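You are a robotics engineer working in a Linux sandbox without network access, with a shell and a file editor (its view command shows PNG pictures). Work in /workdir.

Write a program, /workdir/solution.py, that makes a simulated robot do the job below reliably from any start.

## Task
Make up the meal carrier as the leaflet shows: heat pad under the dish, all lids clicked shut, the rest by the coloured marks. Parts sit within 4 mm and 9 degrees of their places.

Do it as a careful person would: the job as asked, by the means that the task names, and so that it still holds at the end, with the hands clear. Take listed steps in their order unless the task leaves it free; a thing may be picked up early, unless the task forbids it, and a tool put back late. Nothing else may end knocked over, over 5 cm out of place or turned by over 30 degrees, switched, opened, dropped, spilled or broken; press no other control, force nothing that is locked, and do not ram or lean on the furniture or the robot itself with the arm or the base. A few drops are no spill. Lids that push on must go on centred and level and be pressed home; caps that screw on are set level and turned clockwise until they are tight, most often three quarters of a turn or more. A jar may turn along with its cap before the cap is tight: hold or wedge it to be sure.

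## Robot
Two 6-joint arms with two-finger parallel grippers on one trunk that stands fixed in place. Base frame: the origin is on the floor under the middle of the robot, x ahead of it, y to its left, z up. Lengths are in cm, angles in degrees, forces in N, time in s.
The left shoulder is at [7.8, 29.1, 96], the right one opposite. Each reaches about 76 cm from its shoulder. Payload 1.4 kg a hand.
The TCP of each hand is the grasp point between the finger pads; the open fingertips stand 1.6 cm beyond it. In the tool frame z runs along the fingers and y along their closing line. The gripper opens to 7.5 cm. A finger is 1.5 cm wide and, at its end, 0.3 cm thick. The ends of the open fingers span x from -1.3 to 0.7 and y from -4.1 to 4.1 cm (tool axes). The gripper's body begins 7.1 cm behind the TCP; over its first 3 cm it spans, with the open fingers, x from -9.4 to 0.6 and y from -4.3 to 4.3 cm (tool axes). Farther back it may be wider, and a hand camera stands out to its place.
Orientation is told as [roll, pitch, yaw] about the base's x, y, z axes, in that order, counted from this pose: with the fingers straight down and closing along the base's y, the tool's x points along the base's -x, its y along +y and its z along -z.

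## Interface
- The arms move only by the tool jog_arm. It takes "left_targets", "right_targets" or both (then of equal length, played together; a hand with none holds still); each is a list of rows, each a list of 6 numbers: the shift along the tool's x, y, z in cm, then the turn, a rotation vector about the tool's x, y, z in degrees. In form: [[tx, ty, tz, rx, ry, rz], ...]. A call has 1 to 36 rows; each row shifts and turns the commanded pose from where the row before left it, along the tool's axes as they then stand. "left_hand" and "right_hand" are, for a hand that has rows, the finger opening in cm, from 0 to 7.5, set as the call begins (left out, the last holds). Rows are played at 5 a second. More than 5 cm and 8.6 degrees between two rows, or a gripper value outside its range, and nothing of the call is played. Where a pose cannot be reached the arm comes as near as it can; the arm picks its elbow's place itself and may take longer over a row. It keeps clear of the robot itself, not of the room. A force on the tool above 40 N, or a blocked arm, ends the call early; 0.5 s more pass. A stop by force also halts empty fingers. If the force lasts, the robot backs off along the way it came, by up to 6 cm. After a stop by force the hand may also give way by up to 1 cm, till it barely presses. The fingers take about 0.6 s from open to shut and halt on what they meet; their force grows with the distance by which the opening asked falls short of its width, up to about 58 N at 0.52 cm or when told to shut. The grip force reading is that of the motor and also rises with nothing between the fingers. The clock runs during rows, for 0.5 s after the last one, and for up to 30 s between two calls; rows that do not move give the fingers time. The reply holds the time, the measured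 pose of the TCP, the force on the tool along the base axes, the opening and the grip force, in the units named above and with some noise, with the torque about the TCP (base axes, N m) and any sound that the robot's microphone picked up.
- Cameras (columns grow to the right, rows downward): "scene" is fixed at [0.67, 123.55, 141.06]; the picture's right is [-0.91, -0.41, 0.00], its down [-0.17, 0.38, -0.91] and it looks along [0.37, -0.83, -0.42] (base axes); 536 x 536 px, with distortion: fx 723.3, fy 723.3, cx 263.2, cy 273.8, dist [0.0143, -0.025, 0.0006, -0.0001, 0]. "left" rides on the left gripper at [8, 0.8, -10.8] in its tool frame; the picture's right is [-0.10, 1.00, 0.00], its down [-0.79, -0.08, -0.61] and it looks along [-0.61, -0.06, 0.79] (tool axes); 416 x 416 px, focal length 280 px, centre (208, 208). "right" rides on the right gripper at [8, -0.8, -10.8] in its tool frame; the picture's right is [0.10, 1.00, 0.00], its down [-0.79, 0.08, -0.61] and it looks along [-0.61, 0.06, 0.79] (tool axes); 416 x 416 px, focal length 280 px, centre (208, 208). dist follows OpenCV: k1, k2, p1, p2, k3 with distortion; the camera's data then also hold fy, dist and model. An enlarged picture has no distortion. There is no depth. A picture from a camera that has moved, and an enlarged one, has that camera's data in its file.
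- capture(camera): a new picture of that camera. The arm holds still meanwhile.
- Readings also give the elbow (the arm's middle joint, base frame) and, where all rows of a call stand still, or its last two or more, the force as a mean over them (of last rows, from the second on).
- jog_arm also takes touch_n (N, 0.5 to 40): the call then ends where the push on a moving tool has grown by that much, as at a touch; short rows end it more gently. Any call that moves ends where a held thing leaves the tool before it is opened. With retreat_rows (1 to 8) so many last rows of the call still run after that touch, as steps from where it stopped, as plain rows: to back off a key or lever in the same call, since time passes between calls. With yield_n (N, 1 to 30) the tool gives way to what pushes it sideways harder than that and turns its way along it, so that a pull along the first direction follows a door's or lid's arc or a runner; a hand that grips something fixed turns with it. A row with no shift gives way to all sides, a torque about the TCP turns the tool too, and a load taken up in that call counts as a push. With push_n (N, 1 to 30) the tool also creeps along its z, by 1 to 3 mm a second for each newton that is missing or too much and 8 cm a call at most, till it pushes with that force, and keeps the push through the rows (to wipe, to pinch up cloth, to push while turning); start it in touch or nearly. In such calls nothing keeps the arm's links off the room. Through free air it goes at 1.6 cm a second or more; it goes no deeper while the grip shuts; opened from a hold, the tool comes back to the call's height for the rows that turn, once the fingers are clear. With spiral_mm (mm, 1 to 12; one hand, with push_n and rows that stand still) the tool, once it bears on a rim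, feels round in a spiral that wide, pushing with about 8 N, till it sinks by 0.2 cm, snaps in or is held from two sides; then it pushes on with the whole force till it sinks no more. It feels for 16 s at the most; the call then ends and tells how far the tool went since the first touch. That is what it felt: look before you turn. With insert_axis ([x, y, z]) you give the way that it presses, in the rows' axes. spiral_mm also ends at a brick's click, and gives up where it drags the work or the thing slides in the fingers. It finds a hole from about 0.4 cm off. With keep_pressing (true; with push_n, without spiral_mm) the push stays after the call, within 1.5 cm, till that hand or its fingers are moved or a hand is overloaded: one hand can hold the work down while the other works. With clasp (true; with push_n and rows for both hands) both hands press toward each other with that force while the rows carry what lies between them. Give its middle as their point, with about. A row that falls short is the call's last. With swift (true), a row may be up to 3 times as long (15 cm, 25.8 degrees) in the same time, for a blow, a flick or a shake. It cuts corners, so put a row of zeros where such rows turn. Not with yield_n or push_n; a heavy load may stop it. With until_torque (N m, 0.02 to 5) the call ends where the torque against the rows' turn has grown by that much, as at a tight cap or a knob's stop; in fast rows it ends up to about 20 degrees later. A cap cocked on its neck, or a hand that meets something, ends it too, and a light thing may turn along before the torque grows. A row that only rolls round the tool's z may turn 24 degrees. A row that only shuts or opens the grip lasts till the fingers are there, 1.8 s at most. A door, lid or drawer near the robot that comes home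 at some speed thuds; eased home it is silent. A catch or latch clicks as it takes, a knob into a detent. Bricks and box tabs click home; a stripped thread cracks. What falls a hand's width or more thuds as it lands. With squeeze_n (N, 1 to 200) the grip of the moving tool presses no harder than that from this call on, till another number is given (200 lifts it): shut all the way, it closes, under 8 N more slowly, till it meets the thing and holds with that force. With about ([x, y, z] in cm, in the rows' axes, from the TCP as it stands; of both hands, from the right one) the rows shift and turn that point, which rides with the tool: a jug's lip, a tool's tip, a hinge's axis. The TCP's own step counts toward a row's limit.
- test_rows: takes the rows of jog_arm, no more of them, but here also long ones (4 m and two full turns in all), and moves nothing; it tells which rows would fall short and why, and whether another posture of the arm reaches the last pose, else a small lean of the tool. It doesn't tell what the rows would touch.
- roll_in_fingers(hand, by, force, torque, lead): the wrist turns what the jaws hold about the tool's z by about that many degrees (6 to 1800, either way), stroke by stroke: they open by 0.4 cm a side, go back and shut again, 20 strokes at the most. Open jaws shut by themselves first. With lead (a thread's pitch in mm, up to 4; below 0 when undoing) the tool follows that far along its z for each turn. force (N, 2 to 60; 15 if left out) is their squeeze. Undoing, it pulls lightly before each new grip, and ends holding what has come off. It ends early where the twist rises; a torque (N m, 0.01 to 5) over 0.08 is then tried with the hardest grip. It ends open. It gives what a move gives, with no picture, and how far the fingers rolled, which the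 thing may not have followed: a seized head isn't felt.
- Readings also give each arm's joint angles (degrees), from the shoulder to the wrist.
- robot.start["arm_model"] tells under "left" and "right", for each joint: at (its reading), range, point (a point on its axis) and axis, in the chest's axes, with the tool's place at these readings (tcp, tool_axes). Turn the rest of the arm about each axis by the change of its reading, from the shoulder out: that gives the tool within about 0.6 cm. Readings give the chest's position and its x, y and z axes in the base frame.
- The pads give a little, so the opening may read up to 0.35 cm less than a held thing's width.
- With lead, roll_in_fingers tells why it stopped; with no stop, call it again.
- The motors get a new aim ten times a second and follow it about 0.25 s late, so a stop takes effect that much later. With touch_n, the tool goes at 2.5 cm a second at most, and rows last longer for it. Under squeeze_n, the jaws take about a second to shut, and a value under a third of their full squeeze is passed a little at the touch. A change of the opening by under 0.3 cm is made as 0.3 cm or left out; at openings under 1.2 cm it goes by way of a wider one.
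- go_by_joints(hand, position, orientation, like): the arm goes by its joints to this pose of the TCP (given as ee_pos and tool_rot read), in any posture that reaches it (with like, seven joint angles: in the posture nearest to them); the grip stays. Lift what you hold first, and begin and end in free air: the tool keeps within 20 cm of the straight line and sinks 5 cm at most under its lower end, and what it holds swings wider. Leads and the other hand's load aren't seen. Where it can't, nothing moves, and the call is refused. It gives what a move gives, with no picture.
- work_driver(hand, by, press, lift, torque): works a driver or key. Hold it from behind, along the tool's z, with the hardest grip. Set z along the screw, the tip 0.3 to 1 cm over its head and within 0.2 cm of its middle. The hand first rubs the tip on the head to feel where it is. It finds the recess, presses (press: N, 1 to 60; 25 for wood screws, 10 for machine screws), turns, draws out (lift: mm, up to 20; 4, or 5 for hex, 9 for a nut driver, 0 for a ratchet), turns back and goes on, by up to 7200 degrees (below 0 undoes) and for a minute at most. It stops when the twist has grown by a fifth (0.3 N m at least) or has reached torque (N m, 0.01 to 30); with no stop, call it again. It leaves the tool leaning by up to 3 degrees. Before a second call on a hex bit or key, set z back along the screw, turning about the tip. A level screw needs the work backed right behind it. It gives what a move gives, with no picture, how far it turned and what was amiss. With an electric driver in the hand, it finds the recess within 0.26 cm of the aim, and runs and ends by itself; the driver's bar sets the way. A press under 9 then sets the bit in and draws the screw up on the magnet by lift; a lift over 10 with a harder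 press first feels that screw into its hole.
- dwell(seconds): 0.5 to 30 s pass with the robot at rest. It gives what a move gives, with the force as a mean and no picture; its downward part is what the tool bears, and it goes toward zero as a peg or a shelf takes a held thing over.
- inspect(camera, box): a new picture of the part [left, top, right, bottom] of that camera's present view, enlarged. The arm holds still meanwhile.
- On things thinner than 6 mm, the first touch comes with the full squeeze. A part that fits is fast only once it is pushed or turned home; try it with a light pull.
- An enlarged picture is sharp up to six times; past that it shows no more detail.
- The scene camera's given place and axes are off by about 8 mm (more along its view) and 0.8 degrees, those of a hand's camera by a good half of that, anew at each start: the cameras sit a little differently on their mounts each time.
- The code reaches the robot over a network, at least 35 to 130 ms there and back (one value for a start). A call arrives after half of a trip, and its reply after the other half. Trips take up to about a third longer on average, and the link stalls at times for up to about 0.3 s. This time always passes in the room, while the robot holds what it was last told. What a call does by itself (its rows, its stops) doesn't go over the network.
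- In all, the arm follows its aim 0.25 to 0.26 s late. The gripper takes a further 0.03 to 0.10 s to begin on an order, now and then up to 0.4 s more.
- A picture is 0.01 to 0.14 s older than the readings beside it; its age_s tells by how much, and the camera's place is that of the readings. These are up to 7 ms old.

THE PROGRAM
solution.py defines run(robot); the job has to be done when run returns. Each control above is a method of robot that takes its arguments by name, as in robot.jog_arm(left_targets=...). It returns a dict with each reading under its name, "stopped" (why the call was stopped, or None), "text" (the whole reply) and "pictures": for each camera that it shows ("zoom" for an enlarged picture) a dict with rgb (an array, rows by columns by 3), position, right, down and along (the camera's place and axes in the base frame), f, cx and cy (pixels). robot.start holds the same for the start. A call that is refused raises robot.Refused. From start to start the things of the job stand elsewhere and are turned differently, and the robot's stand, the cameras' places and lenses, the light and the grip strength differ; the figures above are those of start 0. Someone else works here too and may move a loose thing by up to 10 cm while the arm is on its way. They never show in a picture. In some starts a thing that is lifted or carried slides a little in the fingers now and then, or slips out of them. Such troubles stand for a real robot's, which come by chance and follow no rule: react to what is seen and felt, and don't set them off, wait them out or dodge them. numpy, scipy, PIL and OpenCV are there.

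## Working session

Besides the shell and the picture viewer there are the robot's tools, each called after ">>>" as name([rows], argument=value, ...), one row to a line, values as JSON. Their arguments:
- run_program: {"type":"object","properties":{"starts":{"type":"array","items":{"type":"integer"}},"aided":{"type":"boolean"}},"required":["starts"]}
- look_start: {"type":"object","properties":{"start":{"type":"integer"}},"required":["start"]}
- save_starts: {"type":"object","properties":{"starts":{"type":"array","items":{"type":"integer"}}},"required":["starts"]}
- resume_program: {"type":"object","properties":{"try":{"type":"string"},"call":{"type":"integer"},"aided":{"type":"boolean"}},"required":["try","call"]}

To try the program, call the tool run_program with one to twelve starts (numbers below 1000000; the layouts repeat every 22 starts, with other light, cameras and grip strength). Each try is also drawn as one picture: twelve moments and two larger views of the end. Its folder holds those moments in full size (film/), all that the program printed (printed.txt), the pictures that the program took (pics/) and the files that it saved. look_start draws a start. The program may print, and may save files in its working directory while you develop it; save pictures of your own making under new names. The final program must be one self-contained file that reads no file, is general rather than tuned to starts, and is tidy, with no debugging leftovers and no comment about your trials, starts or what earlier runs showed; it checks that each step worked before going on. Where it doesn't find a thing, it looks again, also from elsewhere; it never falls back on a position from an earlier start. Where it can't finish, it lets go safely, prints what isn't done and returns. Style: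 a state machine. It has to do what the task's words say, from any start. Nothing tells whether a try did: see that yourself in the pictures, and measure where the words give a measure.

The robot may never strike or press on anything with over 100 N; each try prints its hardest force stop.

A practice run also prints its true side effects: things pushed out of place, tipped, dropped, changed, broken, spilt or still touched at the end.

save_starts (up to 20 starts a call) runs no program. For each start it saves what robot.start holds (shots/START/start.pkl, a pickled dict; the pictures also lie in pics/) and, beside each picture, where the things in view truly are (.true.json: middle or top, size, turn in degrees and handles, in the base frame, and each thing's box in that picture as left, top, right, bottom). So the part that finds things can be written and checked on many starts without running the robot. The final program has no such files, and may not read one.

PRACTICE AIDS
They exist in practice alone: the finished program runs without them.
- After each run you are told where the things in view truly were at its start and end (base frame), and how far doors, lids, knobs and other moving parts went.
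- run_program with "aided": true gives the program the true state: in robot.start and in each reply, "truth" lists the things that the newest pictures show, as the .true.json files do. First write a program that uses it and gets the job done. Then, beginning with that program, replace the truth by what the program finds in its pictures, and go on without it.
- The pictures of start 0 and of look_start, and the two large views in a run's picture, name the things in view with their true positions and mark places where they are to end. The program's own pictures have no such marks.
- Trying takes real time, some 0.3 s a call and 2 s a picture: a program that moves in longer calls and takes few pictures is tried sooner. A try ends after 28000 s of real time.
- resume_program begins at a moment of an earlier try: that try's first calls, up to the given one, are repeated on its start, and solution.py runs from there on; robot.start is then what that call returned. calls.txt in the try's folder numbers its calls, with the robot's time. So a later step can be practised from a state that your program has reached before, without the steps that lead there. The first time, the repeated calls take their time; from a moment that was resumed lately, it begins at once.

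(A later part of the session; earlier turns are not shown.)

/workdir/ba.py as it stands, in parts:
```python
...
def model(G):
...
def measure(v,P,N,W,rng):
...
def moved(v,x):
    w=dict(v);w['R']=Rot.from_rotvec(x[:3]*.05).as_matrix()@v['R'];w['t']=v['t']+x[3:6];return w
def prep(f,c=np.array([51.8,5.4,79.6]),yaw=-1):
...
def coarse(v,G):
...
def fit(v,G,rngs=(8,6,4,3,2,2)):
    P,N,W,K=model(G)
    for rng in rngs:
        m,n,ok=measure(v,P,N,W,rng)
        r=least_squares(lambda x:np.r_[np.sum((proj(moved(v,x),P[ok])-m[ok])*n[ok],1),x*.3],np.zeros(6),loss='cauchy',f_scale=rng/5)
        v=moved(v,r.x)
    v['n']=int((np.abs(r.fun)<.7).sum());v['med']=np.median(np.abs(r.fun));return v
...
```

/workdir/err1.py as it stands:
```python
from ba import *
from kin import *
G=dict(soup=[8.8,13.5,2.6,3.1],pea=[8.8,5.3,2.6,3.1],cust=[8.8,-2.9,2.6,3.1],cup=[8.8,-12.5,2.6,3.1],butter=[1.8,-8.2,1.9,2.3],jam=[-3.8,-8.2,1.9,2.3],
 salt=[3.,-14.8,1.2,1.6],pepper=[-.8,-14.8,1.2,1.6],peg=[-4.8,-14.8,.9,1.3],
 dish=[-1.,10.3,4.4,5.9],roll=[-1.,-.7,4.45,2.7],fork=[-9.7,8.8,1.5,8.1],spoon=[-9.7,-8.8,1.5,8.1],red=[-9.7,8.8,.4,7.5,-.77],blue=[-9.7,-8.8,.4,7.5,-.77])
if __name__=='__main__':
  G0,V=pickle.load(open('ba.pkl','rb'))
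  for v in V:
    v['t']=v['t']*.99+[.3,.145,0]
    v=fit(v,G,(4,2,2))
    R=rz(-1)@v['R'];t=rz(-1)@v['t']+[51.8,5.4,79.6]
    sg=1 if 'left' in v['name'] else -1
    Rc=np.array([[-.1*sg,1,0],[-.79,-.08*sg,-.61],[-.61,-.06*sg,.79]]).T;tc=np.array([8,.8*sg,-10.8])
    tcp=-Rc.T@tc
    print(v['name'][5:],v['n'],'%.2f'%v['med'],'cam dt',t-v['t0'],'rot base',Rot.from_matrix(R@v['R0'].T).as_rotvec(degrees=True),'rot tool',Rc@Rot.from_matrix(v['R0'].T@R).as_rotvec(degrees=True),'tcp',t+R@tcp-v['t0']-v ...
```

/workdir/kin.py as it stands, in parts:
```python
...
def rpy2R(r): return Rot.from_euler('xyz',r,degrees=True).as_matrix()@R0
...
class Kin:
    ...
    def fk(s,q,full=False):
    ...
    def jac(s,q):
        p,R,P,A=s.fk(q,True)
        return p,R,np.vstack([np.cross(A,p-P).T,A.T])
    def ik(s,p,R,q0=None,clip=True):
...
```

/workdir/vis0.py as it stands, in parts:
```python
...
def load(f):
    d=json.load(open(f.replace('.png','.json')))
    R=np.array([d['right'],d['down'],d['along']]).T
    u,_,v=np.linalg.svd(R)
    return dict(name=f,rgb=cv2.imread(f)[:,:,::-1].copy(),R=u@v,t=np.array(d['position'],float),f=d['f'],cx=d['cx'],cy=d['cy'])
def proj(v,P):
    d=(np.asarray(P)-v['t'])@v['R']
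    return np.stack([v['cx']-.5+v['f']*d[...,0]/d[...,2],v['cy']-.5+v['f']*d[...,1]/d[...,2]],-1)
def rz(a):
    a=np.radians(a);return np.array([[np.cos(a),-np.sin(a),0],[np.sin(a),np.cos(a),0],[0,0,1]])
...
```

```bash
cd /workdir; cut -c1-200 runs/005_start6/printed.txt | head -62; python3 - <<'E'
import pickle,numpy as np
np.set_printoptions(precision=1,suppress=True,linewidth=250)
L=pickle.load(open('runs/005_start6/log.pkl','rb'))
J=[0,1,3,4,5,6]
for j in range(6):
    E=[e for e in L if e.get('tag')==f'j{j}']
    c=np.array([e['c'] for e in E]);q=np.array([e['o']['left_joint angles'] for e in E])[:,J]
    print(j,'c',c[:,j]-c[0,j]);print('  q',q[:,j]-c[0,j]); print('  others range',np.ptp(q,axis=0))
E
```

```text
 left t 2.6 p [48.85  9.75 88.49] dq [ 0.36 -1.76  1.88  0.72 -1.1   0.98] F [-10.8, 5.1, -1.3] None []
r left t 249.7 p [49.51 20.63 85.88] dq [ 0.11  1.57 -0.15 -0.41 -1.1  -1.  ] F [11.3, -2.3, -0.8] None []
r left t 252.0 p [48.33 18.61 89.42] dq [-0.21 -1.98  2.1  -1.44  1.14  1.04] F [-12.6, 4.2, -1.8] None []
r left t 254.1 p [52.93 11.89 89.  ] dq [-0.23 -1.72  1.65 -0.2  -1.2  -0.74] F [-12.4, 5.9, -1.8] None []
r left t 257.0 p [48.96  3.26 89.7 ] dq [-0.03 -2.73  3.32 -2.09  1.31  0.91] F [-12.8, 7.6, -3.1] None []
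r left t 260.6 p [52.56  5.89 87.59] dq [ 0.38  2.   -0.22  0.82 -1.02 -0.9 ] F [11.3, -8.7, 0.4] None []
r left t 264.7 p [52.44 12.05 86.38] dq [ 0.39  1.73 -0.19  0.59  1.32  1.07] F [11.4, -3.6, -0.7] None []
r left t 268.4 p [49.57  2.47 91.12] dq [-0.22 -2.33  2.7  -1.95 -1.28 -0.78] F [-11.4, 8.6, -3.3] None []
skip [55.76  0.87 89.7 ] [30.35 77.47  2.89 88.   89.87 -0.17] 6.752018998429918
r left t 272.1 p [51.25 18.97 88.76] dq [ 0.23  1.65 -0.08  0.53  1.4   0.88] F [10.5, -1.7, 0.0] None []
r left t 273.9 p [49.37 11.47 89.88] dq [ 0.04  0.59  2.09 -1.79  0.74  0.79] F [-2.5, 0.7, -4.1] None []
r left t 277.0 p [51.92 16.84 87.94] dq [ 0.29 -2.55  3.29 -2.19 -1.34 -0.89] F [-13.9, 3.8, -2.4] None []
r left t 279.9 p [42.91 18.8  91.33] dq [-0.15  1.47 -0.63  1.02 -0.94 -0.74] F [8.9, -1.1, 1.2] None []
r left t 282.5 p [45.07  0.6  90.74] dq [ 0.01 -1.72  1.91  0.82 -1.22 -0.79] F [-7.9, 7.8, -1.2] None []
r left t 284.2 p [45.66  4.47 89.32] dq [ 0.33  1.56 -0.4   0.85 -1.17 -0.61] F [7.7, -5.6, 0.2] None []
r left t 286.9 p [44.72 10.4  91.31] dq [ 0.43  1.53  0.01 -1.54  1.43  0.82] F [9.1, -5.2, -0.3] None []
r left t 289.3 p [41.87 14.41 91.6 ] dq [ 0.56  1.17 -0.16  0.67 -1.02 -0.88] F [7.3, -5.2, 1.1] None []
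r left t 292.4 p [51.8   5.4  92.08] dq [ 0.37 -1.97  2.1  -1.76  1.33  0.99] F [-12.1, 4.2, -3.2] None []
r left t 294.9 p [42.48 17.68 86.19] dq [ 0.47  1.42  0.2  -0.09 -1.02 -0.71] F [8.9, -3.7, -0.2] None []
skip [52.37  3.93 88.77] [ 29.76  72.17  11.49  86.28  81.81 -39.03] 1.8754278596992962
r left t 297.2 p [47.45  2.63 90.8 ] dq [ 0.05 -1.97  2.39 -0.04 -0.93 -0.9 ] F [-10.4, 7.1, -1.2] None []
r left t 299.1 p [51.39  9.16 90.92] dq [ 0.24  1.78 -0.83  1.18 -1.09 -0.91] F [10.8, -4.6, 2.5] None []
r left t 301.5 p [46.97 11.45 88.02] dq [ 0.4  -1.58  1.3  -1.24 -0.89 -0.83] F [-7.8, 2.3, -1.1] None []
r left t 303.6 p [45.28  1.62 87.3 ] dq [-0.05  0.03  0.92  0.06 -1.16  0.87] F [4.2, -4.3, 1.4] None []
r left t 305.3 p [44.41  8.18 87.85] dq [ 0.16  1.58  0.15 -1.69  1.2   0.77] F [7.0, -4.3, -0.9] None []
 left t 308.1 p [40.84 30.09 93.29] dq [ 0.29  1.87 -0.74 -1.23  1.2   1.09] F [8.1, -0.4, 1.1] None []
r right t 312.5 p [49.46 -2.63 92.22] dq [-0.27 -1.68  1.75  0.94 -1.27 -1.12] F [-11.4, -8.4, -3.1] None []
r right t 315.4 p [ 46.72 -12.56  87.84] dq [ 0.13  1.79 -0.42  0.94  0.29  0.72] F [11.7, 6.1, 0.5] None []
r right t 317.7 p [46.37 -6.56 91.87] dq [-0.41  1.35 -0.39  1.03  1.03  0.86] F [10.4, 5.4, 1.7] None []
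r right t 321.1 p [52.62 -5.04 93.46] dq [ 0.28 -0.94 -0.02 -0.53 -1.25 -0.4 ] F [-10.9, -5.2, -2.7] None []
r right t 324.6 p [42.69 -7.43 87.96] dq [-0.45  1.75 -0.4   1.1  -1.49 -1.01] F [9.2, 4.5, 0.7] None []
skip [52.99 -9.87 91.84] [ 23.51  70.32   8.33  88.    88.3  -10.26] 1.4519635016703898
skip [55.51 -8.38 89.48] [ 24.47  73.71   8.55  88.    86.03 -26.84] 3.50852021259001
r right t 326.5 p [ 51.41 -11.81  90.25] dq [ 0.15 -1.44  1.33  1.27  0.99  1.03] F [-9.3, -2.3, 0.5] None []
r right t 328.9 p [47.6  -0.48 91.93] dq [ 0.11 -2.2   2.29 -1.92  1.16  0.86] F [-11.1, -8.0, -3.7] None []
r right t 331.8 p [45.89 -8.01 91.71] dq [ 0.35  1.72 -0.96  1.31 -1.28 -0.8 ] F [8.7, 5.3, 1.1] None []
r right t 335.5 p [52.69 -8.85 92.06] dq [ 0.43 -2.49  2.81 -2.18  1.18  1.02] F [-16.4, -5.7, -4.5] None []
r right t 338.2 p [ 48.63 -13.98  89.21] dq [ 0.26  1.88 -0.31  0.87  1.11  0.92] F [12.4, 5.3, 1.0] None []
skip [52.48 -7.8  89.05] [ 26.97  69.44  17.    82.32  87.44 -27.7 ] 3.1018294156896236
r right t 340.6 p [45.81 -0.06 88.75] dq [-0.01  1.07 -0.82  1.63 -0.95 -1.03] F [5.4, 3.6, -0.3] None []
skip [53.28 -5.18 89.81] [ 28.61  71.16  13.35  88.    88.2  -18.17] 4.280870497219234
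r right t 343.1 p [48.23 -8.37 91.05] dq [ 0.14 -1.74  1.61 -1.54 -1.17 -1.06] F [-9.8, -4.3, -2.5] None []
r right t 345.4 p [49.61 -8.58 90.73] dq [ 0.37  1.85 -0.8   1.08  1.    1.  ] F [10.3, 5.9, 1.5] None []
skip [52.25 -5.57 89.44] [ 28.09  68.08  17.91  81.34  85.75 -19.52] 0.8043453056229205
r right t 347.5 p [43.08 -0.23 91.26] dq [-0.04 -0.77  0.19 -0.5  -1.06 -1.09] F [-10.1, -7.4, -2.7] None []
r right t 349.9 p [ 50.84 -13.79  90.35] dq [-0.16 -0.8  -1.74  1.78  0.9   0.72] F [-1.3, -0.2, 3.6] None []
r right t 352.4 p [44.26 -0.36 89.68] dq [-0.05 -1.52  0.83 -0.82 -1.19 -0.93] F [-11.8, -9.5, -3.3] None []
r right t 354.6 p [52.13 -9.88 89.52] dq [ 0.08 -1.75  1.48 -1.14 -0.81 -0.86] F [-13.5, -6.3, -3.3] None []
r right t 358.5 p [44.82 -7.04 89.21] dq [-0.3   2.21 -1.49  1.76  1.2   0.95] F [9.0, 4.3, 0.8] None []
skip [53.15 -4.6  92.23] [ 29.62  69.67  11.8   88.    87.43 -26.83] 4.264988405467602
 right t 361.9 p [ 39.84 -24.58  92.69] dq [ 0.27  1.78  0.68 -0.75 -1.09 -0.8 ] F [1.2, 0.9, -3.8] None []
t left t 364.9 p [49.21  4.99 85.54] dq [ 0.18 -1.17  0.79  1.17 -0.88 -0.5 ] F [-12.6, 6.1, -1.4] None []
left hand would fall short: row 1 (row 1: joint 4 at its end (1 is at the shoulder); short by 14.0 cm and 0.0 degrees; no clear posture reaches the last pose from here; it does with the tool turned by
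t left t 366.8 p [44.06  5.36 81.63] dq [-0.21  2.11 -0.68  0.82 -0.67 -0.72] F [11.1, -6.4, -1.9] None []
touch left t 368.5 p [43.98  5.46 81.36] dq [-0.31 -2.24 -3.78  8.18 -0.67 -0.72] F [0.3, 0.5, 1.7] stopped in row 5 (left hand): the force on the tool changed by as much as was asked; the commanded p
rest left t 369.7 p [43.98  5.46 81.36] dq [-0.31 -2.24 -3.78  8.28 -0.67 -0.72] F [-0.6, 0.4, 0.0] None []
rest left t 370.9 p [43.98  5.46 81.36] dq [-0.31 -2.24 -3.78  8.28 -0.67 -0.72] F [-0.1, -0.5, -0.1] None []
rest left t 372.1 p [43.97  5.46 81.36] dq [-0.31 -2.24 -3.78  8.28 -0.67 -0.72] F [0.3, 0.5, -0.1] None []
more left t 373.4 p [43.98  5.48 81.33] dq [-0.31 -3.23 -4.27  9.76 -0.67 -0.72] F [2.3, -1.9, 3.9] None []
more left t 374.7 p [43.94  5.45 81.31] dq [-0.31 -4.29 -4.65 11.19 -0.67 -0.72] F [6.0, -3.8, 8.3] None []
more left t 376.0 p [43.92  5.44 81.19] dq [-0.21 -7.05 -4.42 13.12 -0.67 -0.62] F [5.3, -3.6, 16.5] None []
up left t 377.9 p [43.75  5.61 85.34] dq [-0.31  1.82 -6.13  8.67 -0.67 -0.82] F [-0.3, 0.0, -4.7] None []
0 c [ 0.   0.1  0.3  0.4  0.6  0.7  0.9  1.   1.2  1.3  1.5  1.6  1.5  1.3  1.2  1.   0.9  0.7  0.6  0.4  0.3  0.1  0.  -0.1 -0.3 -0.4 -0.6 -0.7 -0.9 -1.  -1.2 -1.3 -1.2 -1.  -0.9 -0.7 -0.6 -0.4 -0.3 -0.1]
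  q [ 0.2  0.3  0.4  0.4  0.5  0.5  0.5  0.7  0.8  1.   1.2  1.3  1.3  1.3  1.2  1.1  1.   1.   1.   0.8  0.7  0.6  0.2  0.2 -0.1 -0.2 -0.4 -0.5 -0.7 -0.8 -0.9 -1.1 -1.1 -1.1 -1.  -0.9 -0.8 -0.8 -0.8 -0.5]
  others range [2.4 0.7 1.5 0.2 0.3 0.5]
1 c [ 0.   0.3  0.6  0.9  1.2  1.5  1.8  2.1  2.4  2.7  3.   3.3  3.   2.7  2.4  2.1  1.8  1.5  1.2  0.9  0.6  0.3  0.  -0.3 -0.6 -0.9 -1.2 -1.5 -1.8 -2.1 -2.4 -2.7 -2.4 -2.1 -1.8 -1.5 -1.2 -0.9 -0.6 -0.3]
  q [-1.4 -1.4 -1.  -0.5 -0.5 -0.3  0.   0.3  0.9  1.2  1.2  1.5  1.5  1.5  1.4  1.5  1.4  1.5  1.5  1.4  1.4  1.4  1.3  1.4  1.3  1.3  0.6  0.6  0.1  0.  -0.5 -0.6 -0.9 -0.9 -0.8 -0.9 -0.9 -0.9 -0.9 -0.8]
  others range [0.2 2.9 0.6 0.6 0.1 0.1]
2 c [ 0.   0.3  0.6  0.9  1.2  1.5  1.8  2.1  2.4  2.7  3.   3.3  3.   2.7  2.4  2.1  1.8  1.5  1.2  0.9  0.6  0.3  0.  -0.3 -0.6 -0.9 -1.2 -1.5 -1.8 -2.1 -2.4 -2.7 -2.4 -2.1 -1.8 -1.5 -1.2 -0.9 -0.6 -0.3]
  q [ 0.4  0.8  1.   0.9  1.5  1.8  2.2  2.2  2.7  2.7  3.3  3.5  3.4  3.4  3.3  3.4  3.   2.8  2.9  2.9  2.3  2.3  1.7  1.   1.   1.   0.8  0.1 -0.  -0.2 -0.6 -1.4 -1.4 -1.5 -1.3 -1.1 -0.6 -0.3  0.1  0.2]
  others range [0.1 0.3 5.  0.1 0.1 0.1]
3 c [ 0.   0.3  0.6  0.9  1.2  1.5  1.8  2.1  2.4  2.7  3.   3.3  3.   2.7  2.4  2.1  1.8  1.5  1.2  0.9  0.6  0.3  0.  -0.3 -0.6 -0.9 -1.2 -1.5 -1.8 -2.1 -2.4 -2.7 -2.4 -2.1 -1.8 -1.5 -1.2 -0.9 -0.6 -0.3]
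  q [-0.5 -0.5 -0.3 -0.3 -0.4 -0.3  0.2  0.2  0.6  1.1  1.2  1.6  1.6  1.6  1.5  1.6  1.6  1.6  1.4  1.5  1.3  0.5  0.5  0.4 -0.5 -0.5 -0.7 -0.7 -1.3 -1.3 -1.9 -1.9 -1.9 -2.  -2.  -1.9 -2.  -1.8 -1.8 -1.8]
  others range [0.2 0.2 0.3 3.6 0.  0.1]
4 c [ 0.   0.3  0.6  0.9  1.2  1.5  1.8  2.1  2.4  2.7  3.   3.3  3.   2.7  2.4  2.1  1.8  1.5  1.2  0.9  0.6  0.3  0.  -0.3 -0.6 -0.9 -1.2 -1.5 -1.8 -2.1 -2.4 -2.7 -2.4 -2.1 -1.8 -1.5 -1.2 -0.9 -0.6 -0.3]
  q [-0.8 -0.7 -0.7 -0.1 -0.1  0.5  0.5  1.   1.   1.5  2.1  2.1  2.1  2.1  2.   2.   1.9  1.9  1.9  1.8  1.7  1.7  1.1  1.1  0.6  0.6  0.   0.  -0.4 -0.9 -0.9 -1.6 -1.6 -1.5 -1.5 -1.4 -1.4 -1.4 -1.3 -1.2]
  others range [0.2 0.1 0.2 0.8 3.7 0. ]
5 c [ 0.   0.3  0.6  0.9  1.2  1.5  1.8  2.1  2.4  2.7  3.   3.3  3.   2.7  2.4  2.1  1.8  1.5  1.2  0.9  0.6  0.3  0.  -0.3 -0.6 -0.9 -1.2 -1.5 -1.8 -2.1 -2.4 -2.7 -2.4 -2.1 -1.8 -1.5 -1.2 -0.9 -0.6 -0.3]
  q [-0.  -0.   0.1  0.1  0.5  0.6  1.1  1.1  1.6  1.7  2.2  2.2  2.2  2.2  2.2  2.1  2.1  2.1  2.1  1.6  1.5  1.   1.   0.5  0.5 -0.  -0.4 -0.5 -1.  -1.  -1.5 -1.5 -1.5 -1.5 -1.5 -1.4 -1.4 -1.4 -1.4 -0.9]
  others range [0.1 0.1 0.1 0.1 0.1 3.7]
```

```bash
cd /workdir; cat > err2.py <<'E'
from ba import *
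import ba
from kin import *
from err1 import G
L=pickle.load(open('runs/005_start6/log.pkl','rb'))
S0=pickle.load(open('shots/0/start.pkl','rb'))
KK={h:Kin(S0,h) for h in('left','right')}
# stiffness
for h in KK:
    A=[];B=[]
    for e in L:
        if e['kind']=='go' and e['h']==h and e['tag'] in('r','j0','j1','j2','j3','j4','j5'):
            o=e['o'];q=np.array(o[h+'_joint angles'])[J];p,R,Jm=KK[h].jac(q)
            tau=Jm[:3].T@o[h+'_ft_force']/100+Jm[3:].T@o[h+'_torque']
            A.append(np.radians(e['c']-q));B.append(tau)
    A=np.array(A);B=np.array(B)
    for j in range(6):
        X=np.c_[A[:,j],np.ones(len(A))];k=np.linalg.lstsq(X,B[:,j],rcond=None)[0];print(h,j,k,'res deg',np.degrees(np.std(X@k-B[:,j])/abs(k[0])))
F=sorted(glob.glob('runs/005_start6/pics/*.png'))[3:]
pics=[(i,e) for i,e in enumerate(L) if e['kind']=='pic']
print(len(F),len(pics))
V=[]
for f,(i,e) in zip(F,pics):
    v=fit(coarse(prep(f),G),G);v['h']=e['h'];g=L[i-1];v['c']=g['c'];v['o']=g['o'];v['tag']=g['tag'];V.append(v)
    print(f[-14:],v['n'],'%.2f'%v['med'],end=' | ')
pickle.dump(V,open('v005.pkl','wb'))
V=[v for v in V if v['n']>250 and v['med']<.25][10::2]+pickle.load(open('ba.pkl','rb'))[1][:0]
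keys=list(G)
for it in range(3):
    P,N,W,K=model(G);M=[measure(v,P,N,W,2) for v in V]
    g0=np.concatenate([G[k] for k in keys]);ng=len(g0)
    def unpack(x):
        H={};i=0
        for k in keys: H[k]=x[i:i+len(G[k])];i+=len(G[k])
        return H
    def f(x):
        P=model(unpack(x[:ng]))[0]
        return np.concatenate([np.sum((proj(moved(v,x[ng+6*i:ng+6*i+6]),P[ok])-m[ok])*n[ok],1) for i,(v,(m,n,ok)) in enumerate(zip(V,M))]+[(x[:ng]-g0)*.3])
    r=least_squares(f,np.r_[g0,np.zeros(6*len(V))],loss='cauchy',f_scale=.5,max_nfev=6)
    G=unpack(r.x[:ng]);V=[moved(v,r.x[ng+6*i:ng+6*i+6]) for i,v in enumerate(V)]
print()
for k in G: print(k,G[k])
E
python3 err2.py
```

```text
left 0 [-56.2    0.01] res deg 0.27028778978729256
left 1 [15.61  0.14] res deg 2.7943479012668044
left 2 [-101.13   -0.83] res deg 0.7821726596712285
left 3 [-13.4    0.48] res deg 5.636561266570125
left 4 [-4.84 -0.01] res deg 1.2666087875600813
left 5 [-5.58 -0.01] res deg 0.7522733402095112
right 0 [-61.59   0.04] res deg 0.19520643679730854
right 1 [46.34  0.39] res deg 0.9230129010792465
right 2 [-119.37   -0.23] res deg 0.9538498670209954
right 3 [92.19  0.98] res deg 1.1855758632947209
right 4 [-3.94 -0.02] res deg 1.886083228476136
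right 5 [-5.31 -0.02] res deg 1.3619920565912036
56 56
s/016_left.png 648 0.14 | s/041_left.png 623 0.14 | s/066_left.png 532 0.14 | s/091_left.png 625 0.14 | s/116_left.png 560 0.15 | s/141_left.png 619 0.14 | s/165_left.png 583 0.13 | s/188_left.png 605 0.13 | s/212_left.png 619 0.14 | s/235_left.png 610 0.14 | s/257_left.png 617 0.15 | s/280_left.png 614 0.15 | s/291_left.png 272 0.13 | s/293_left.png 508 0.11 | s/295_left.png 434 0.16 | s/297_left.png 654 0.15 | s/300_left.png 484 0.19 | s/302_left.png 642 0.20 | s/304_left.png 670 0.16 | s/306_left.png 703 0.17 | s/308_left.png 773 0.15 | s/311_left.png 381 0.12 | s/313_left.png 551 0.11 | s/315_left.png 737 0.15 | s/317_left.png 782 0.15 | s/319_left.png 822 0.14 | s/321_left.png 780 0.14 | s/324_left.png 621 0.18 | s/326_left.png 557 0.14 | s/328_left.png 683 0.16 | s/330_left.png 642 0.14 | s/332_left.png 465 0.16 | s/334_left.png 606 0.16 | s/336_left.png 770 0.13 | /340_right.png 679 0.15 | /342_right.png 591 0.16 | /344_right.png 894 0.16 | /346_right.png 586 0.14 | /349_right.png 729 0.15 | /351_right.png 587 0.19 | /353_right.png 722 0.15 | /355_right.png 746 0.18 | /357_right.png 639 0.16 | /359_right.png 800 0.18 | /361_right.png 609 0.15 | /364_right.png 730 0.17 | /366_right.png 661 0.17 | /368_right.png 669 0.16 | /370_right.png 634 0.16 | /372_right.png 840 0.17 | /374_right.png 548 0.19 | /376_right.png 886 0.18 | s/382_left.png 458 0.17 | s/387_left.png 444 0.16 | s/390_left.png 444 0.17 | s/392_left.png 448 0.17 | 
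soup [ 8.81 13.5   2.6   3.09]
pea [8.78 5.3  2.59 3.1 ]
cust [ 8.8 -2.9  2.6  3.1]
cup [  8.8  -12.5    2.59   3.08]
butter [ 1.8  -8.2   1.93  2.3 ]
jam [-3.79 -8.2   1.91  2.29]
salt [  3.01 -14.8    1.23   1.6 ]
pepper [ -0.8  -14.8    1.2    1.58]
peg [ -4.78 -14.81   0.94   1.26]
dish [-1.01 10.3   4.4   5.91]
roll [-1.01 -0.7   4.48  2.69]
fork [-9.7   8.8   1.49  8.09]
spoon [-9.7  -8.8   1.49  8.09]
red [-9.71  8.8   0.4   7.5  -0.77]
blue [-9.7  -8.8   0.41  7.51 -0.76]
```

```bash
cd /workdir; cat > err3.py <<'E'
from ba import *
from kin import *
V=pickle.load(open('v005.pkl','rb'))
S0=pickle.load(open('shots/0/start.pkl','rb'))
KK={h:Kin(S0,h) for h in('left','right')}
for h in KK:
    K=KK[h];W=[v for v in V if v['h']==h]
    # nominal mount from readings
    Ms=[]
    for v in W:
        R=rpy2R(v['o'][h+'_tool_rot']);p=np.array(v['o'][h+'_ee_pos'])
        Ms.append(np.r_[R.T@(v['t0']-p),Rot.from_matrix(R.T@v['R0']).as_rotvec()])
    M=np.mean(Ms,0);np.set_printoptions(precision=4);print(h,'mount',M,np.std(Ms,0));print(Rot.from_rotvec(M[3:]).as_matrix().T);np.set_printoptions(precision=2)
    Rm=Rot.from_rotvec(M[3:]).as_matrix();tm=M[:3]
    for v in W:
        Rt=v['R0']@Rm.T;v['q']=K.ik(v['t0']-Rt@tm,Rt,np.array(v['o'][h+'_joint angles'])[J])[0]
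        R=rz(-1)@v['R'];t=rz(-1)@v['t']+[51.8,5.4,79.6];v['Rw']=R;v['tw']=t
        Rt=R@Rm.T;qt=K.ik(t-Rt@tm,Rt,v['q'])[0]
        print(v['tag'].ljust(5),'q',v['q'].round(0),'true-read',qt-v['q'],'c-q',v['c']-v['q'],'tcp',t-Rt@tm-K.fk(v['q'])[0])
pickle.dump(V,open('v005b.pkl','wb'))
E
python3 err3.py
```

```text
left mount [  7.9853   0.8147 -10.8597  -0.4972  -0.5469   1.6013] [0.0239 0.0194 0.0184 0.0007 0.0007 0.0007]
[[-0.0969  0.9953 -0.0007]
 [-0.787  -0.077  -0.6122]
 [-0.6093 -0.0588  0.7907]]
j0    q [26. 42. 68. 52. 91.  5.] true-read [ 0.06 -1.49  3.78 -4.6  -1.21  0.95] c-q [ 0.29  1.44 -0.84 -0.63  0.87 -0.76] tcp [ 0.09 -0.57 -0.39]
j0    q [24. 42. 68. 52. 91.  5.] true-read [ 0.34 -1.57  3.81 -4.58 -1.22  0.88] c-q [-0.26  1.11 -0.46 -0.57  0.8  -0.49] tcp [ 0.   -0.78 -0.34]
j1    q [24. 45. 68. 52. 91.  5.] true-read [ 0.01 -1.46  3.77 -4.69 -1.22  0.94] c-q [ 0.18  1.86 -0.41 -0.44  0.72 -0.41] tcp [ 0.14 -0.54 -0.41]
j1    q [24. 43. 68. 52. 91.  5.] true-read [ 0.09 -1.34  3.7  -4.51 -1.22  0.9 ] c-q [ 0.17 -2.19 -0.35 -0.25  0.67 -0.39] tcp [ 0.07 -0.58 -0.47]
j2    q [24. 43. 71. 51. 91.  5.] true-read [ 0.08 -1.32  3.55 -4.56 -1.2   0.92] c-q [ 0.1   0.63 -0.22  0.17  0.64 -0.35] tcp [ 0.11 -0.59 -0.45]
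j2    q [24. 43. 66. 51. 91.  5.] true-read [ 0.09 -1.47  3.72 -4.5  -1.26  0.87] c-q [ 0.08  0.32 -1.25  0.06  0.55 -0.36] tcp [ 0.09 -0.6  -0.35]
j3    q [25. 43. 69. 53. 91.  5.] true-read [ 0.1  -1.41  3.63 -4.55 -1.21  0.9 ] c-q [ 0.03  0.49 -1.15  1.76  0.52 -0.33] tcp [ 0.12 -0.61 -0.42]
j3    q [24. 43. 68. 50. 91.  5.] true-read [ 0.17 -1.41  3.68 -4.55 -1.18  0.87] c-q [ 0.07  0.4  -0.87 -0.86  0.52 -0.34] tcp [ 0.07 -0.64 -0.38]
j4    q [24. 43. 68. 51. 94.  5.] true-read [ 0.21 -1.42  3.77 -4.71 -1.28  0.87] c-q [ 0.13  0.42 -0.81  0.86  1.22 -0.29] tcp [ 0.08 -0.71 -0.43]
j4    q [25. 43. 68. 51. 90.  5.] true-read [ 0.12 -1.31  3.51 -4.48 -0.94  0.85] c-q [-0.02  0.47 -0.91  0.72 -1.15 -0.33] tcp [ 0.15 -0.55 -0.39]
j5    q [25. 43. 68. 51. 91.  7.] true-read [ 0.18 -1.35  3.57 -4.52 -1.22  0.76] c-q [ 0.03  0.39 -0.77  0.65  0.89  1.05] tcp [ 0.1  -0.66 -0.38]
j5    q [25. 43. 68. 51. 91.  3.] true-read [ 0.15 -1.35  3.59 -4.53 -1.27  0.94] c-q [ 0.    0.41 -0.83  0.65  0.78 -1.19] tcp [ 0.09 -0.67 -0.4 ]
r     q [12. 40. 78. 50. 94. 21.] true-read [-0.15 -0.95  2.84 -4.3  -1.55  0.5 ] c-q [-0.07 -1.56  0.02  0.41  1.09  0.94] tcp [ 0.4  -0.46 -0.45]
r     q [16. 43. 64. 66. 90. -6.] true-read [-0.13 -2.08  4.79 -5.28 -1.08  0.94] c-q [ 0.13  2.05 -2.22  1.42 -1.16 -1.07] tcp [ 0.19 -0.35 -0.59]
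r     q [21. 55. 44. 67. 93. 17.] true-read [ 0.01 -2.96  6.91 -6.35 -1.31  0.73] c-q [ 0.28  1.76 -1.72  0.25  1.2   0.76] tcp [ 0.13 -0.52 -0.54]
r     q [ 33.  56.  40.  70.  87. -19.] true-read [ 0.53 -3.15  7.65 -6.77 -0.81  1.24] c-q [ 0.03  3.07 -3.94  2.38 -1.34 -0.94] tcp [-0.19 -0.83 -0.71]
r     q [ 31.  46.  65.  46. 112.  38.] true-read [ 0.11 -1.09  3.33 -4.42 -1.34  0.43] c-q [-0.31 -2.05  0.32 -0.85  1.07  0.88] tcp [ 0.12 -0.67 -0.44]
r     q [ 17.  39.  81.  35.  71. -33.] true-read [ 0.49 -1.49  3.58 -4.44 -0.88  1.04] c-q [-0.42 -1.76  0.2  -0.62 -1.37 -1.09] tcp [-0.2  -0.72 -0.1 ]
r     q [ 33.  46.  57.  55. 100.  27.] true-read [ 0.06 -1.65  4.19 -4.73 -1.18  0.74] c-q [ 0.21  2.3  -2.54  1.8   1.28  0.74] tcp [ 0.08 -0.59 -0.37]
r     q [ 11.  32.  85.  40.  74. -33.] true-read [ 0.36 -1.5   3.29 -4.22 -1.01  1.03] c-q [-0.28 -1.66  0.05 -0.47 -1.38 -0.88] tcp [ 0.   -0.66 -0.09]
r     q [ 20.  32.  82.  42.  73. -33.] true-read [ 0.51 -1.67  3.68 -4.5  -0.77  1.19] c-q [-0.06 -0.52 -2.08  1.76 -0.76 -0.77] tcp [-0.18 -0.7  -0.14]
r     q [15. 49. 57. 62. 91. 12.] true-read [ 0.14 -2.14  5.02 -5.45 -1.42  0.69] c-q [-0.25  2.58 -3.29  2.21  1.3   0.86] tcp [ 0.18 -0.65 -0.46]
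r     q [17. 20. 95. 49. 96. 20.] true-read [-0.2  -0.97  2.32 -3.73 -1.4   0.62] c-q [ 0.21 -1.41  0.52 -1.02  0.96  0.69] tcp [ 0.36 -0.44 -0.3 ]
r     q [ 39.  35.  77.  43. 104.  26.] true-read [ 0.36 -0.86  2.59 -3.79 -1.07  0.74] c-q [-0.02  1.67 -1.86 -0.87  1.19  0.8 ] tcp [-0.08 -0.8  -0.3 ]
r     q [ 36.  30.  88.  34. 107.  29.] true-read [ 0.36 -0.58  2.07 -3.55 -1.19  0.61] c-q [-0.29 -1.54  0.45 -0.87  1.19  0.61] tcp [-0.02 -0.84 -0.27]
r     q [27. 26. 89. 43. 88. -6.] true-read [ 0.62 -1.12  2.81 -4.04 -0.76  1.13] c-q [-0.45 -1.51 -0.    1.47 -1.42 -0.8 ] tcp [-0.04 -0.86 -0.27]
r     q [ 26.  12. 108.  33. 102.  22.] true-read [ 0.29 -0.8   1.89 -3.42 -1.29  0.61] c-q [-0.52 -1.24  0.2  -0.65  0.99  0.82] tcp [ 0.16 -0.77 -0.1 ]
r     q [ 26.  39.  68.  44.  79. -22.] true-read [ 0.76 -1.93  4.25 -4.76 -0.5   1.23] c-q [-0.38  2.   -2.18  1.74 -1.27 -0.98] tcp [-0.3  -0.88 -0.09]
r     q [ 18.  27.  98.  43.  84. -20.] true-read [ 0.43 -1.24  3.   -4.23 -1.32  0.93] c-q [-0.51 -1.34 -0.28  0.1   1.    0.72] tcp [-0.02 -0.77 -0.39]
r     q [33. 37. 73. 44. 87. -5.] true-read [ 0.54 -1.38  3.41 -4.19 -0.95  0.94] c-q [-0.03  1.93 -2.25 -0.01  0.94  0.83] tcp [-0.25 -0.82 -0.23]
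r     q [25. 37. 73. 43. 93.  7.] true-read [ 0.33 -1.12  2.99 -4.02 -1.23  0.72] c-q [-0.25 -1.81  0.95 -1.24  1.05  0.86] tcp [ 0.03 -0.8  -0.23]
r     q [23. 40. 73. 56. 97. 36.] true-read [ 0.12 -1.34  3.44 -4.53 -1.33  0.67] c-q [-0.37  1.54 -1.21  1.17  0.94  0.76] tcp [ 0.18 -0.65 -0.42]
r     q [ 38.  39.  77.  43. 102.  31.] true-read [ 0.24 -0.71  2.61 -3.99 -1.1   0.91] c-q [ 0.05  0.03 -0.95 -0.07  1.13 -0.8 ] tcp [ 0.02 -0.75 -0.42]
r     q [30. 33. 85. 44. 96. 17.] true-read [ 0.42 -0.78  2.59 -4.06 -0.81  1.03] c-q [-0.18 -1.46 -0.22  1.67 -1.1  -0.72] tcp [ 0.08 -0.78 -0.43]
t     q [32. 50. 70. 53. 92. 12.] true-read [ 0.17 -1.12  3.76 -4.81 -1.01  1.01] c-q [ 0.27 -2.12  0.53 -0.8   0.63  0.69] tcp [-0.05 -0.57 -0.73]
rest  q [32. 50. 71. 52. 91. 12.] true-read [ 0.21 -1.2   3.9  -5.02 -0.91  1.06] c-q [ 0.28  2.29  3.78 -8.26  0.67  0.69] tcp [-0.04 -0.58 -0.72]
more  q [32. 50. 71. 52. 91. 12.] true-read [ 0.21 -1.23  3.74 -4.86 -0.89  1.05] c-q [  0.27   4.36   4.59 -11.12   0.68   0.67] tcp [-0.02 -0.58 -0.64]
more  q [32. 49. 72. 51. 92. 12.] true-read [ 0.16 -1.29  3.73 -4.87 -0.92  0.99] c-q [  0.23   7.06   4.34 -13.15   0.66   0.63] tcp [ 0.01 -0.56 -0.58]
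right mount [  8.049   -0.7532 -10.6441  -0.5341  -0.4839   1.4148] [0.024  0.0162 0.0176 0.0008 0.0006 0.0006]
[[ 0.0981  0.9952 -0.0001]
 [-0.7867  0.0775 -0.6125]
 [-0.6095  0.0602  0.7905]]
r     q [32. 56. 36. 72. 91.  6.] true-read [ 0.34 -0.6   1.81 -2.42 -0.21  2.03] c-q [ 0.23  1.64 -1.56 -1.05  1.27  1.15] tcp [ 0.13  0.7  -0.22]
r     q [23. 39. 74. 55. 91.  3.] true-read [ 0.32  0.01  0.61 -1.86 -0.09  2.23] c-q [-0.12 -1.86  0.53 -1.03 -0.29 -0.72] tcp [ 0.28  0.61 -0.25]
r     q [ 29.  30.  82.  43.  82. -15.] true-read [ 0.51  0.08  0.09 -1.46  0.51  2.46] c-q [ 0.4  -1.36  0.36 -1.05 -1.01 -0.83] tcp [0.21 0.63 0.05]
r     q [ 27.  57.  30.  72.  83. -15.] true-read [ 0.6  -0.91  2.44 -2.88 -0.07  2.25] c-q [-0.25  0.67  0.52  0.22  1.19  0.42] tcp [ 0.06  0.87 -0.18]
r     q [32. 31. 87. 45. 95. 18.] true-read [-0.02  0.19  0.26 -1.62 -0.29  1.98] c-q [ 0.5  -1.75  0.53 -1.12  1.54  1.05] tcp [ 0.37  0.48 -0.17]
r     q [23. 33. 82. 36. 93.  5.] true-read [ 0.25 -0.13  0.22 -1.39  0.11  1.99] c-q [-0.16  1.52 -1.37 -1.23 -0.93 -0.95] tcp [0.32 0.49 0.18]
r     q [35. 45. 56. 57. 88. -6.] true-read [ 0.39  0.11  0.27 -1.71  0.35  2.38] c-q [-0.1   2.18 -2.32  1.86 -1.13 -0.87] tcp [ 0.22  0.69 -0.08]
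r     q [30. 22. 95. 31. 96. 11.] true-read [ 0.43  0.18 -0.24 -1.05 -0.16  1.87] c-q [-0.33 -1.67  0.86 -1.27  1.34  0.76] tcp [0.22 0.74 0.18]
r     q [25. 53. 41. 68. 91. -1.] true-read [ 0.37 -0.67  1.67 -2.37  0.1   2.2 ] c-q [-0.36  2.42 -2.76  2.09 -1.15 -0.96] tcp [ 0.22  0.62 -0.1 ]
r     q [ 21.  44.  63.  65.  83. -36.] true-read [ 0.77 -0.68  1.84 -2.6   0.19  2.65] c-q [-0.32 -1.97  0.51 -0.92 -1.11 -0.96] tcp [-0.04  0.76 -0.29]
r     q [ 36.  44.  66.  50.  83. -16.] true-read [ 0.66  0.28  0.11 -1.61  0.18  2.28] c-q [-0.01 -1.07  0.87 -1.64  1.01  0.98] tcp [ 0.02  0.87 -0.16]
r     q [26. 46. 55. 66. 92. 13.] true-read [ 0.21 -0.21  0.88 -2.04 -0.41  1.95] c-q [-0.11  1.69 -1.55  1.54  1.24  1.02] tcp [ 0.31  0.64 -0.18]
r     q [ 25.  33.  81.  39.  84. -11.] true-read [ 0.64  0.05  0.1  -1.35  0.38  2.26] c-q [-0.35 -1.81  0.75 -1.05 -0.94 -1.  ] tcp [0.15 0.74 0.08]
r     q [ 38.  36.  72.  50.  86. -10.] true-read [ 0.63  0.2   0.14 -1.72  0.11  2.33] c-q [ 0.03  0.74 -0.18  0.47  1.08  1.06] tcp [ 0.05  0.9  -0.08]
r     q [ 19.  36.  74.  48.  82. -21.] true-read [ 0.49 -0.42  0.81 -1.9   0.29  2.44] c-q [ 0.19  0.86  1.74 -1.8  -0.86 -0.68] tcp [0.2  0.6  0.08]
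r     q [37. 53. 46. 70. 89.  3.] true-read [ 0.19  0.04  0.74 -2.07 -0.22  2.22] c-q [ 0.07  1.44 -0.63  0.76  1.21  0.91] tcp [ 0.24  0.68 -0.34]
r     q [23. 61. 31. 77. 92. 14.] true-read [-0.06 -0.77  2.38 -2.9  -0.48  1.86] c-q [ 0.02  1.58 -1.22  0.99  0.87  0.91] tcp [ 0.42  0.42 -0.36]
r     q [ 27.  26.  96.  31.  75. -25.] true-read [ 0.68 -0.09  0.22 -1.53  0.7   2.6 ] c-q [ 0.35 -2.12  1.48 -1.8  -1.11 -0.88] tcp [0.12 0.64 0.13]
```

```bash
cd /workdir; cat > err4.py <<'E'
from ba import *
from kin import *
V=pickle.load(open('v005b.pkl','rb'))
S0=pickle.load(open('shots/0/start.pkl','rb'))
KK={h:Kin(S0,h) for h in('left','right')}
for h in KK:
    K=KK[h];W=[v for v in V if v['h']==h and v['tag'] not in('more',)]
    if h=='left': W=W[10:]
    v=W[0];p,R=K.fk(v['q']);Rm=R.T@v['R0'];tm=R.T@(v['t0']-p)
    def feats(q):
        p,R,P,A=K.fk(q,True)
        ms=[(.5*(P[1]+P[2]),1.),(.5*(P[2]+P[3]),1.),(P[2],.6),(P[3],.4),(P[5],.9)]
        tq=lambda j,idx:sum(np.cross(ms[i][0]-P[j],[0,0,-9.8*ms[i][1]])@A[j] for i in idx)/100
        return np.array([tq(1,[0,1,2,3,4]),tq(2,[1,3,4]),tq(3,[4]),tq(4,[4])])
    for mode in ('off','off+mount','off+mount+base','off+mount+base+grav','off+mount+base+grav+gain','off+mount+base+gain'):
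        def f(x,raw=False):
            out=[]
            for v in W:
                q=v['q']+x[:6]
                if 'grav' in mode: q=q+np.r_[0,x[18:22]*feats(v['q']),0]
                if 'gain' in mode: q=q+x[22:28]*(v['q']-[25,40,70,50,90,0])/50
                p,R=K.fk(q);t=p+R@tm;Rc=R@Rm
                if 'mount' in mode: t=t+R@x[6:9];Rc=R@Rot.from_rotvec(x[9:12],degrees=True).as_matrix()@Rm
                if 'base' in mode: t=rz(x[15])@(t-[51.8,5.4,0])+[51.8,5.4,0]+x[12:15];Rc=rz(x[15])@Rc
                tcp=-Rm.T@tm
                out.append(np.r_[(t+Rc@tcp-v['tw']-v['Rw']@tcp)/.05,Rot.from_matrix(Rc@v['Rw'].T).as_rotvec(degrees=True)/.1])
            if raw: return np.array(out)*[.05,.05,.05,.1,.1,.1]
            return np.r_[np.ravel(out),x[:6]/2,x[6:9]/.4,x[9:12]/.5,x[12:15]/.05,x[15:18]/.3,x[18:]/1]
        r=least_squares(f,np.zeros(28))
        print(h,mode,'rms',np.round(np.sqrt((f(r.x,True)**2).mean(0)),3).tolist(),'\n   off',r.x[:6],'mount',r.x[6:12],'base',r.x[12:16],'grav',r.x[18:22],'gain',r.x[22:])
E
python3 err4.py
```

```text
left off rms [0.177, 0.16, 0.157, 0.172, 0.158, 0.197] 
   off [ 0.26 -1.11  3.07 -4.18 -1.12  0.86] mount [0. 0. 0. 0. 0. 0.] base [0. 0. 0. 0.] grav [0. 0. 0. 0.] gain [0. 0. 0. 0. 0. 0.]
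left off+mount rms [0.141, 0.153, 0.168, 0.195, 0.148, 0.198] 
   off [ 0.06 -1.2   2.36 -3.21 -1.24  0.68] mount [ 0.16 -0.16  0.37 -0.02 -0.2   0.01] base [0. 0. 0. 0.] grav [0. 0. 0. 0.] gain [0. 0. 0. 0. 0. 0.]
left off+mount+base rms [0.08, 0.113, 0.102, 0.174, 0.127, 0.198] 
   off [ 0.06 -0.29  0.98 -2.88 -1.26  0.66] mount [-0.04 -0.2   0.35 -0.05 -0.07  0.02] base [-0.53  0.28 -0.04  0.04] grav [0. 0. 0. 0.] gain [0. 0. 0. 0. 0. 0.]
left off+mount+base+grav rms [0.076, 0.117, 0.06, 0.164, 0.128, 0.18] 
   off [ 0.03 -2.17  2.53 -2.57 -1.29  0.67] mount [ 0.05 -0.21  0.77 -0.09 -0.27  0.03] base [-0.38  0.21 -0.07 -0.01] grav [ 0.12 -0.32  1.44  2.71] gain [0. 0. 0. 0. 0. 0.]
left off+mount+base+grav+gain rms [0.068, 0.107, 0.072, 0.16, 0.127, 0.184] 
   off [ 0.01 -0.05  2.5  -2.33 -1.29  0.6 ] mount [ 0.04 -0.2   0.88 -0.06 -0.35  0.03] base [-0.28  0.15 -0.07  0.06] grav [-0.13 -0.19  0.55  0.05] gain [ 0.29  0.97 -0.76 -1.08 -0.84  0.06]
left off+mount+base+gain rms [0.072, 0.106, 0.073, 0.162, 0.128, 0.184] 
   off [ 0.01 -1.36  1.54 -2.13 -1.29  0.62] mount [ 0.03 -0.21  0.89 -0.06 -0.32  0.03] base [-0.3   0.16 -0.08  0.04] grav [ 0. -0.  0. -0.] gain [ 0.29  0.31 -0.67 -1.16 -0.83  0.05]
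right off rms [0.102, 0.135, 0.111, 0.204, 0.143, 0.203] 
   off [ 0.4   0.06  0.34 -1.65  0.03  2.21] mount [0. 0. 0. 0. 0. 0.] base [0. 0. 0. 0.] grav [0. 0. 0. 0.] gain [0. 0. 0. 0. 0. 0.]
right off+mount rms [0.085, 0.115, 0.13, 0.181, 0.092, 0.2] 
   off [ 0.17 -0.79  0.71 -1.34 -0.22  1.94] mount [-0.07  0.16  0.5   0.18  0.19  0.07] base [0. 0. 0. 0.] grav [0. 0. 0. 0.] gain [0. 0. 0. 0. 0. 0.]
right off+mount+base rms [0.072, 0.097, 0.083, 0.124, 0.09, 0.199] 
   off [ 0.21 -0.17  0.2  -1.57 -0.18  1.42] mount [-0.27  0.08  0.28 -0.08  0.3   0.07] base [-0.23 -0.15 -0.03 -0.6 ] grav [0. 0. 0. 0.] gain [0. 0. 0. 0. 0. 0.]
right off+mount+base+grav rms [0.07, 0.094, 0.054, 0.131, 0.103, 0.186] 
   off [ 0.19 -1.43  2.87 -1.47 -0.19  1.46] mount [-0.25  0.08  0.6  -0.07  0.16  0.07] base [-0.14 -0.09 -0.04 -0.52] grav [ 0.07 -0.51  1.06  2.52] gain [0. 0. 0. 0. 0. 0.]
right off+mount+base+grav+gain rms [0.072, 0.088, 0.052, 0.126, 0.093, 0.17] 
   off [ 0.18 -0.71  2.3  -0.74 -0.25  1.48] mount [-0.29  0.07  0.76 -0.02 -0.12  0.07] base [-0.11 -0.06 -0.05 -0.48] grav [-0.02 -0.38  0.18  0.23] gain [ 0.11  0.28 -0.4  -0.77 -1.6  -0.05]
right off+mount+base+gain rms [0.074, 0.088, 0.053, 0.123, 0.099, 0.17] 
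   off [ 0.18 -0.97  0.41 -0.55 -0.27  1.48] mount [-0.28  0.07  0.82 -0.01 -0.13  0.07] base [-0.11 -0.07 -0.06 -0.48] grav [ 0. -0. -0.  0.] gain [ 0.11  0.39 -0.23 -0.67 -1.68 -0.06]
```

```bash
cd /workdir; cat > err5.py <<'E'
from ba import *
from err1 import G
V0=pickle.load(open('v005b.pkl','rb'))
for h in('left','right'):
    V=[v for v in V0 if v['h']==h and v['tag']=='r'][:14]
    P,N,W,K=model(G);M=[measure(v,P,N,W,2) for v in V]
    def pr(v,P,k):
        d=(P-v['t'])@v['R'];x=d[:,:2]/d[:,2:];r2=(x**2).sum(1,keepdims=True)
        return x*(1+k[3]*r2+k[5]*r2**2)*v['f']*(1+k[0]+np.array([0,k[4]]))+207.5+k[1:3]*100
    for mask in ([0,0,0,0,0,0],[1,0,0,0,0,0],[1,1,1,0,0,0],[1,1,1,1,0,0],[1,1,1,1,1,1]):
        def f(x): return np.concatenate([np.sum((pr(moved(v,x[7+6*i:13+6*i]),P[ok],x[:6]*mask)-m[ok])*n[ok],1) for i,(v,(m,n,ok)) in enumerate(zip(V,M))]+[x[:7]*.01])
        r=least_squares(f,np.zeros(7+6*len(V)),loss='cauchy',f_scale=.3,max_nfev=12)
        print(h,mask,np.round(r.x[:6],4).tolist(),np.median(np.abs(r.fun)),r.cost)
    KK=np.concatenate([K[ok] for m,n,ok in M])
    print({str(k):round(float(np.median(r.fun[:-7][KK==k])),2) for k in np.unique(KK)})
E
python3 err5.py
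```

```text
left [0, 0, 0, 0, 0, 0] [0.0, 0.0, 0.0, 0.0, 0.0, 0.0] 0.1492820243353023 174.66750853108346
left [1, 0, 0, 0, 0, 0] [0.0002, 0.0, 0.0, 0.0, -0.0, 0.0] 0.14910995964802315 174.65787657428658
left [1, 1, 1, 0, 0, 0] [-0.0, 0.0005, -0.0011, 0.0, -0.0, 0.0] 0.14963985858610857 174.6335802580796
left [1, 1, 1, 1, 0, 0] [0.0, 0.001, 0.0006, -0.0011, -0.0, 0.0] 0.14912143459328644 174.41200245489728
left [1, 1, 1, 1, 1, 1] [0.0011, 0.001, 0.0132, -0.0002, -0.0036, -0.0011] 0.1488872701265328 174.34106333660444
{'blue': -0.1, 'butter_i': -0.18, 'butter_o': 0.03, 'cup_i': 0.1, 'cup_o': -0.06, 'cust_i': -0.03, 'cust_o': 0.02, 'dish': -0.07, 'fork': 0.05, 'jam_i': 0.02, 'jam_o': -0.02, 'pea_i': 0.02, 'pea_o': -0.05, 'peg_i': -0.18, 'peg_o': 0.25, 'pepper_i': 0.08, 'pepper_o': 0.02, 'red': -0.06, 'roll': -0.06, 'salt_i': -0.05, 'salt_o': -0.04, 'soup_i': -0.03, 'soup_o': 0.08, 'spoon': 0.02}
right [0, 0, 0, 0, 0, 0] [0.0, 0.0, 0.0, 0.0, 0.0, 0.0] 0.16218816320624607 220.88753638886976
right [1, 0, 0, 0, 0, 0] [-0.0009, 0.0, -0.0, -0.0, 0.0, 0.0] 0.16119881840867606 220.53783578130094
right [1, 1, 1, 0, 0, 0] [-0.0031, -0.0012, -0.0099, 0.0, -0.0, -0.0] 0.16040766430596806 220.23673716405898
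right [1, 1, 1, 1, 0, 0] [-0.0032, -0.0014, -0.0097, -0.0003, -0.0, -0.0] 0.16035986792874624 220.2187352390464
right [1, 1, 1, 1, 1, 1] [0.0022, -0.0017, 0.0391, 0.0012, -0.0127, -0.0014] 0.15972072057444753 219.74370647701696
{'blue': -0.15, 'butter_i': -0.21, 'butter_o': 0.01, 'cup_i': 0.1, 'cup_o': 0.11, 'cust_i': 0.1, 'cust_o': -0.04, 'dish': 0.05, 'fork': 0.09, 'jam_i': -0.03, 'jam_o': 0.08, 'pea_i': 0.19, 'pea_o': -0.01, 'peg_i': -0.49, 'peg_o': 0.45, 'pepper_i': 0.09, 'pepper_o': 0.25, 'red': 0.09, 'roll': -0.02, 'salt_i': -0.28, 'salt_o': -0.01, 'soup_i': 0.22, 'soup_o': -0.19, 'spoon': 0.15}
```

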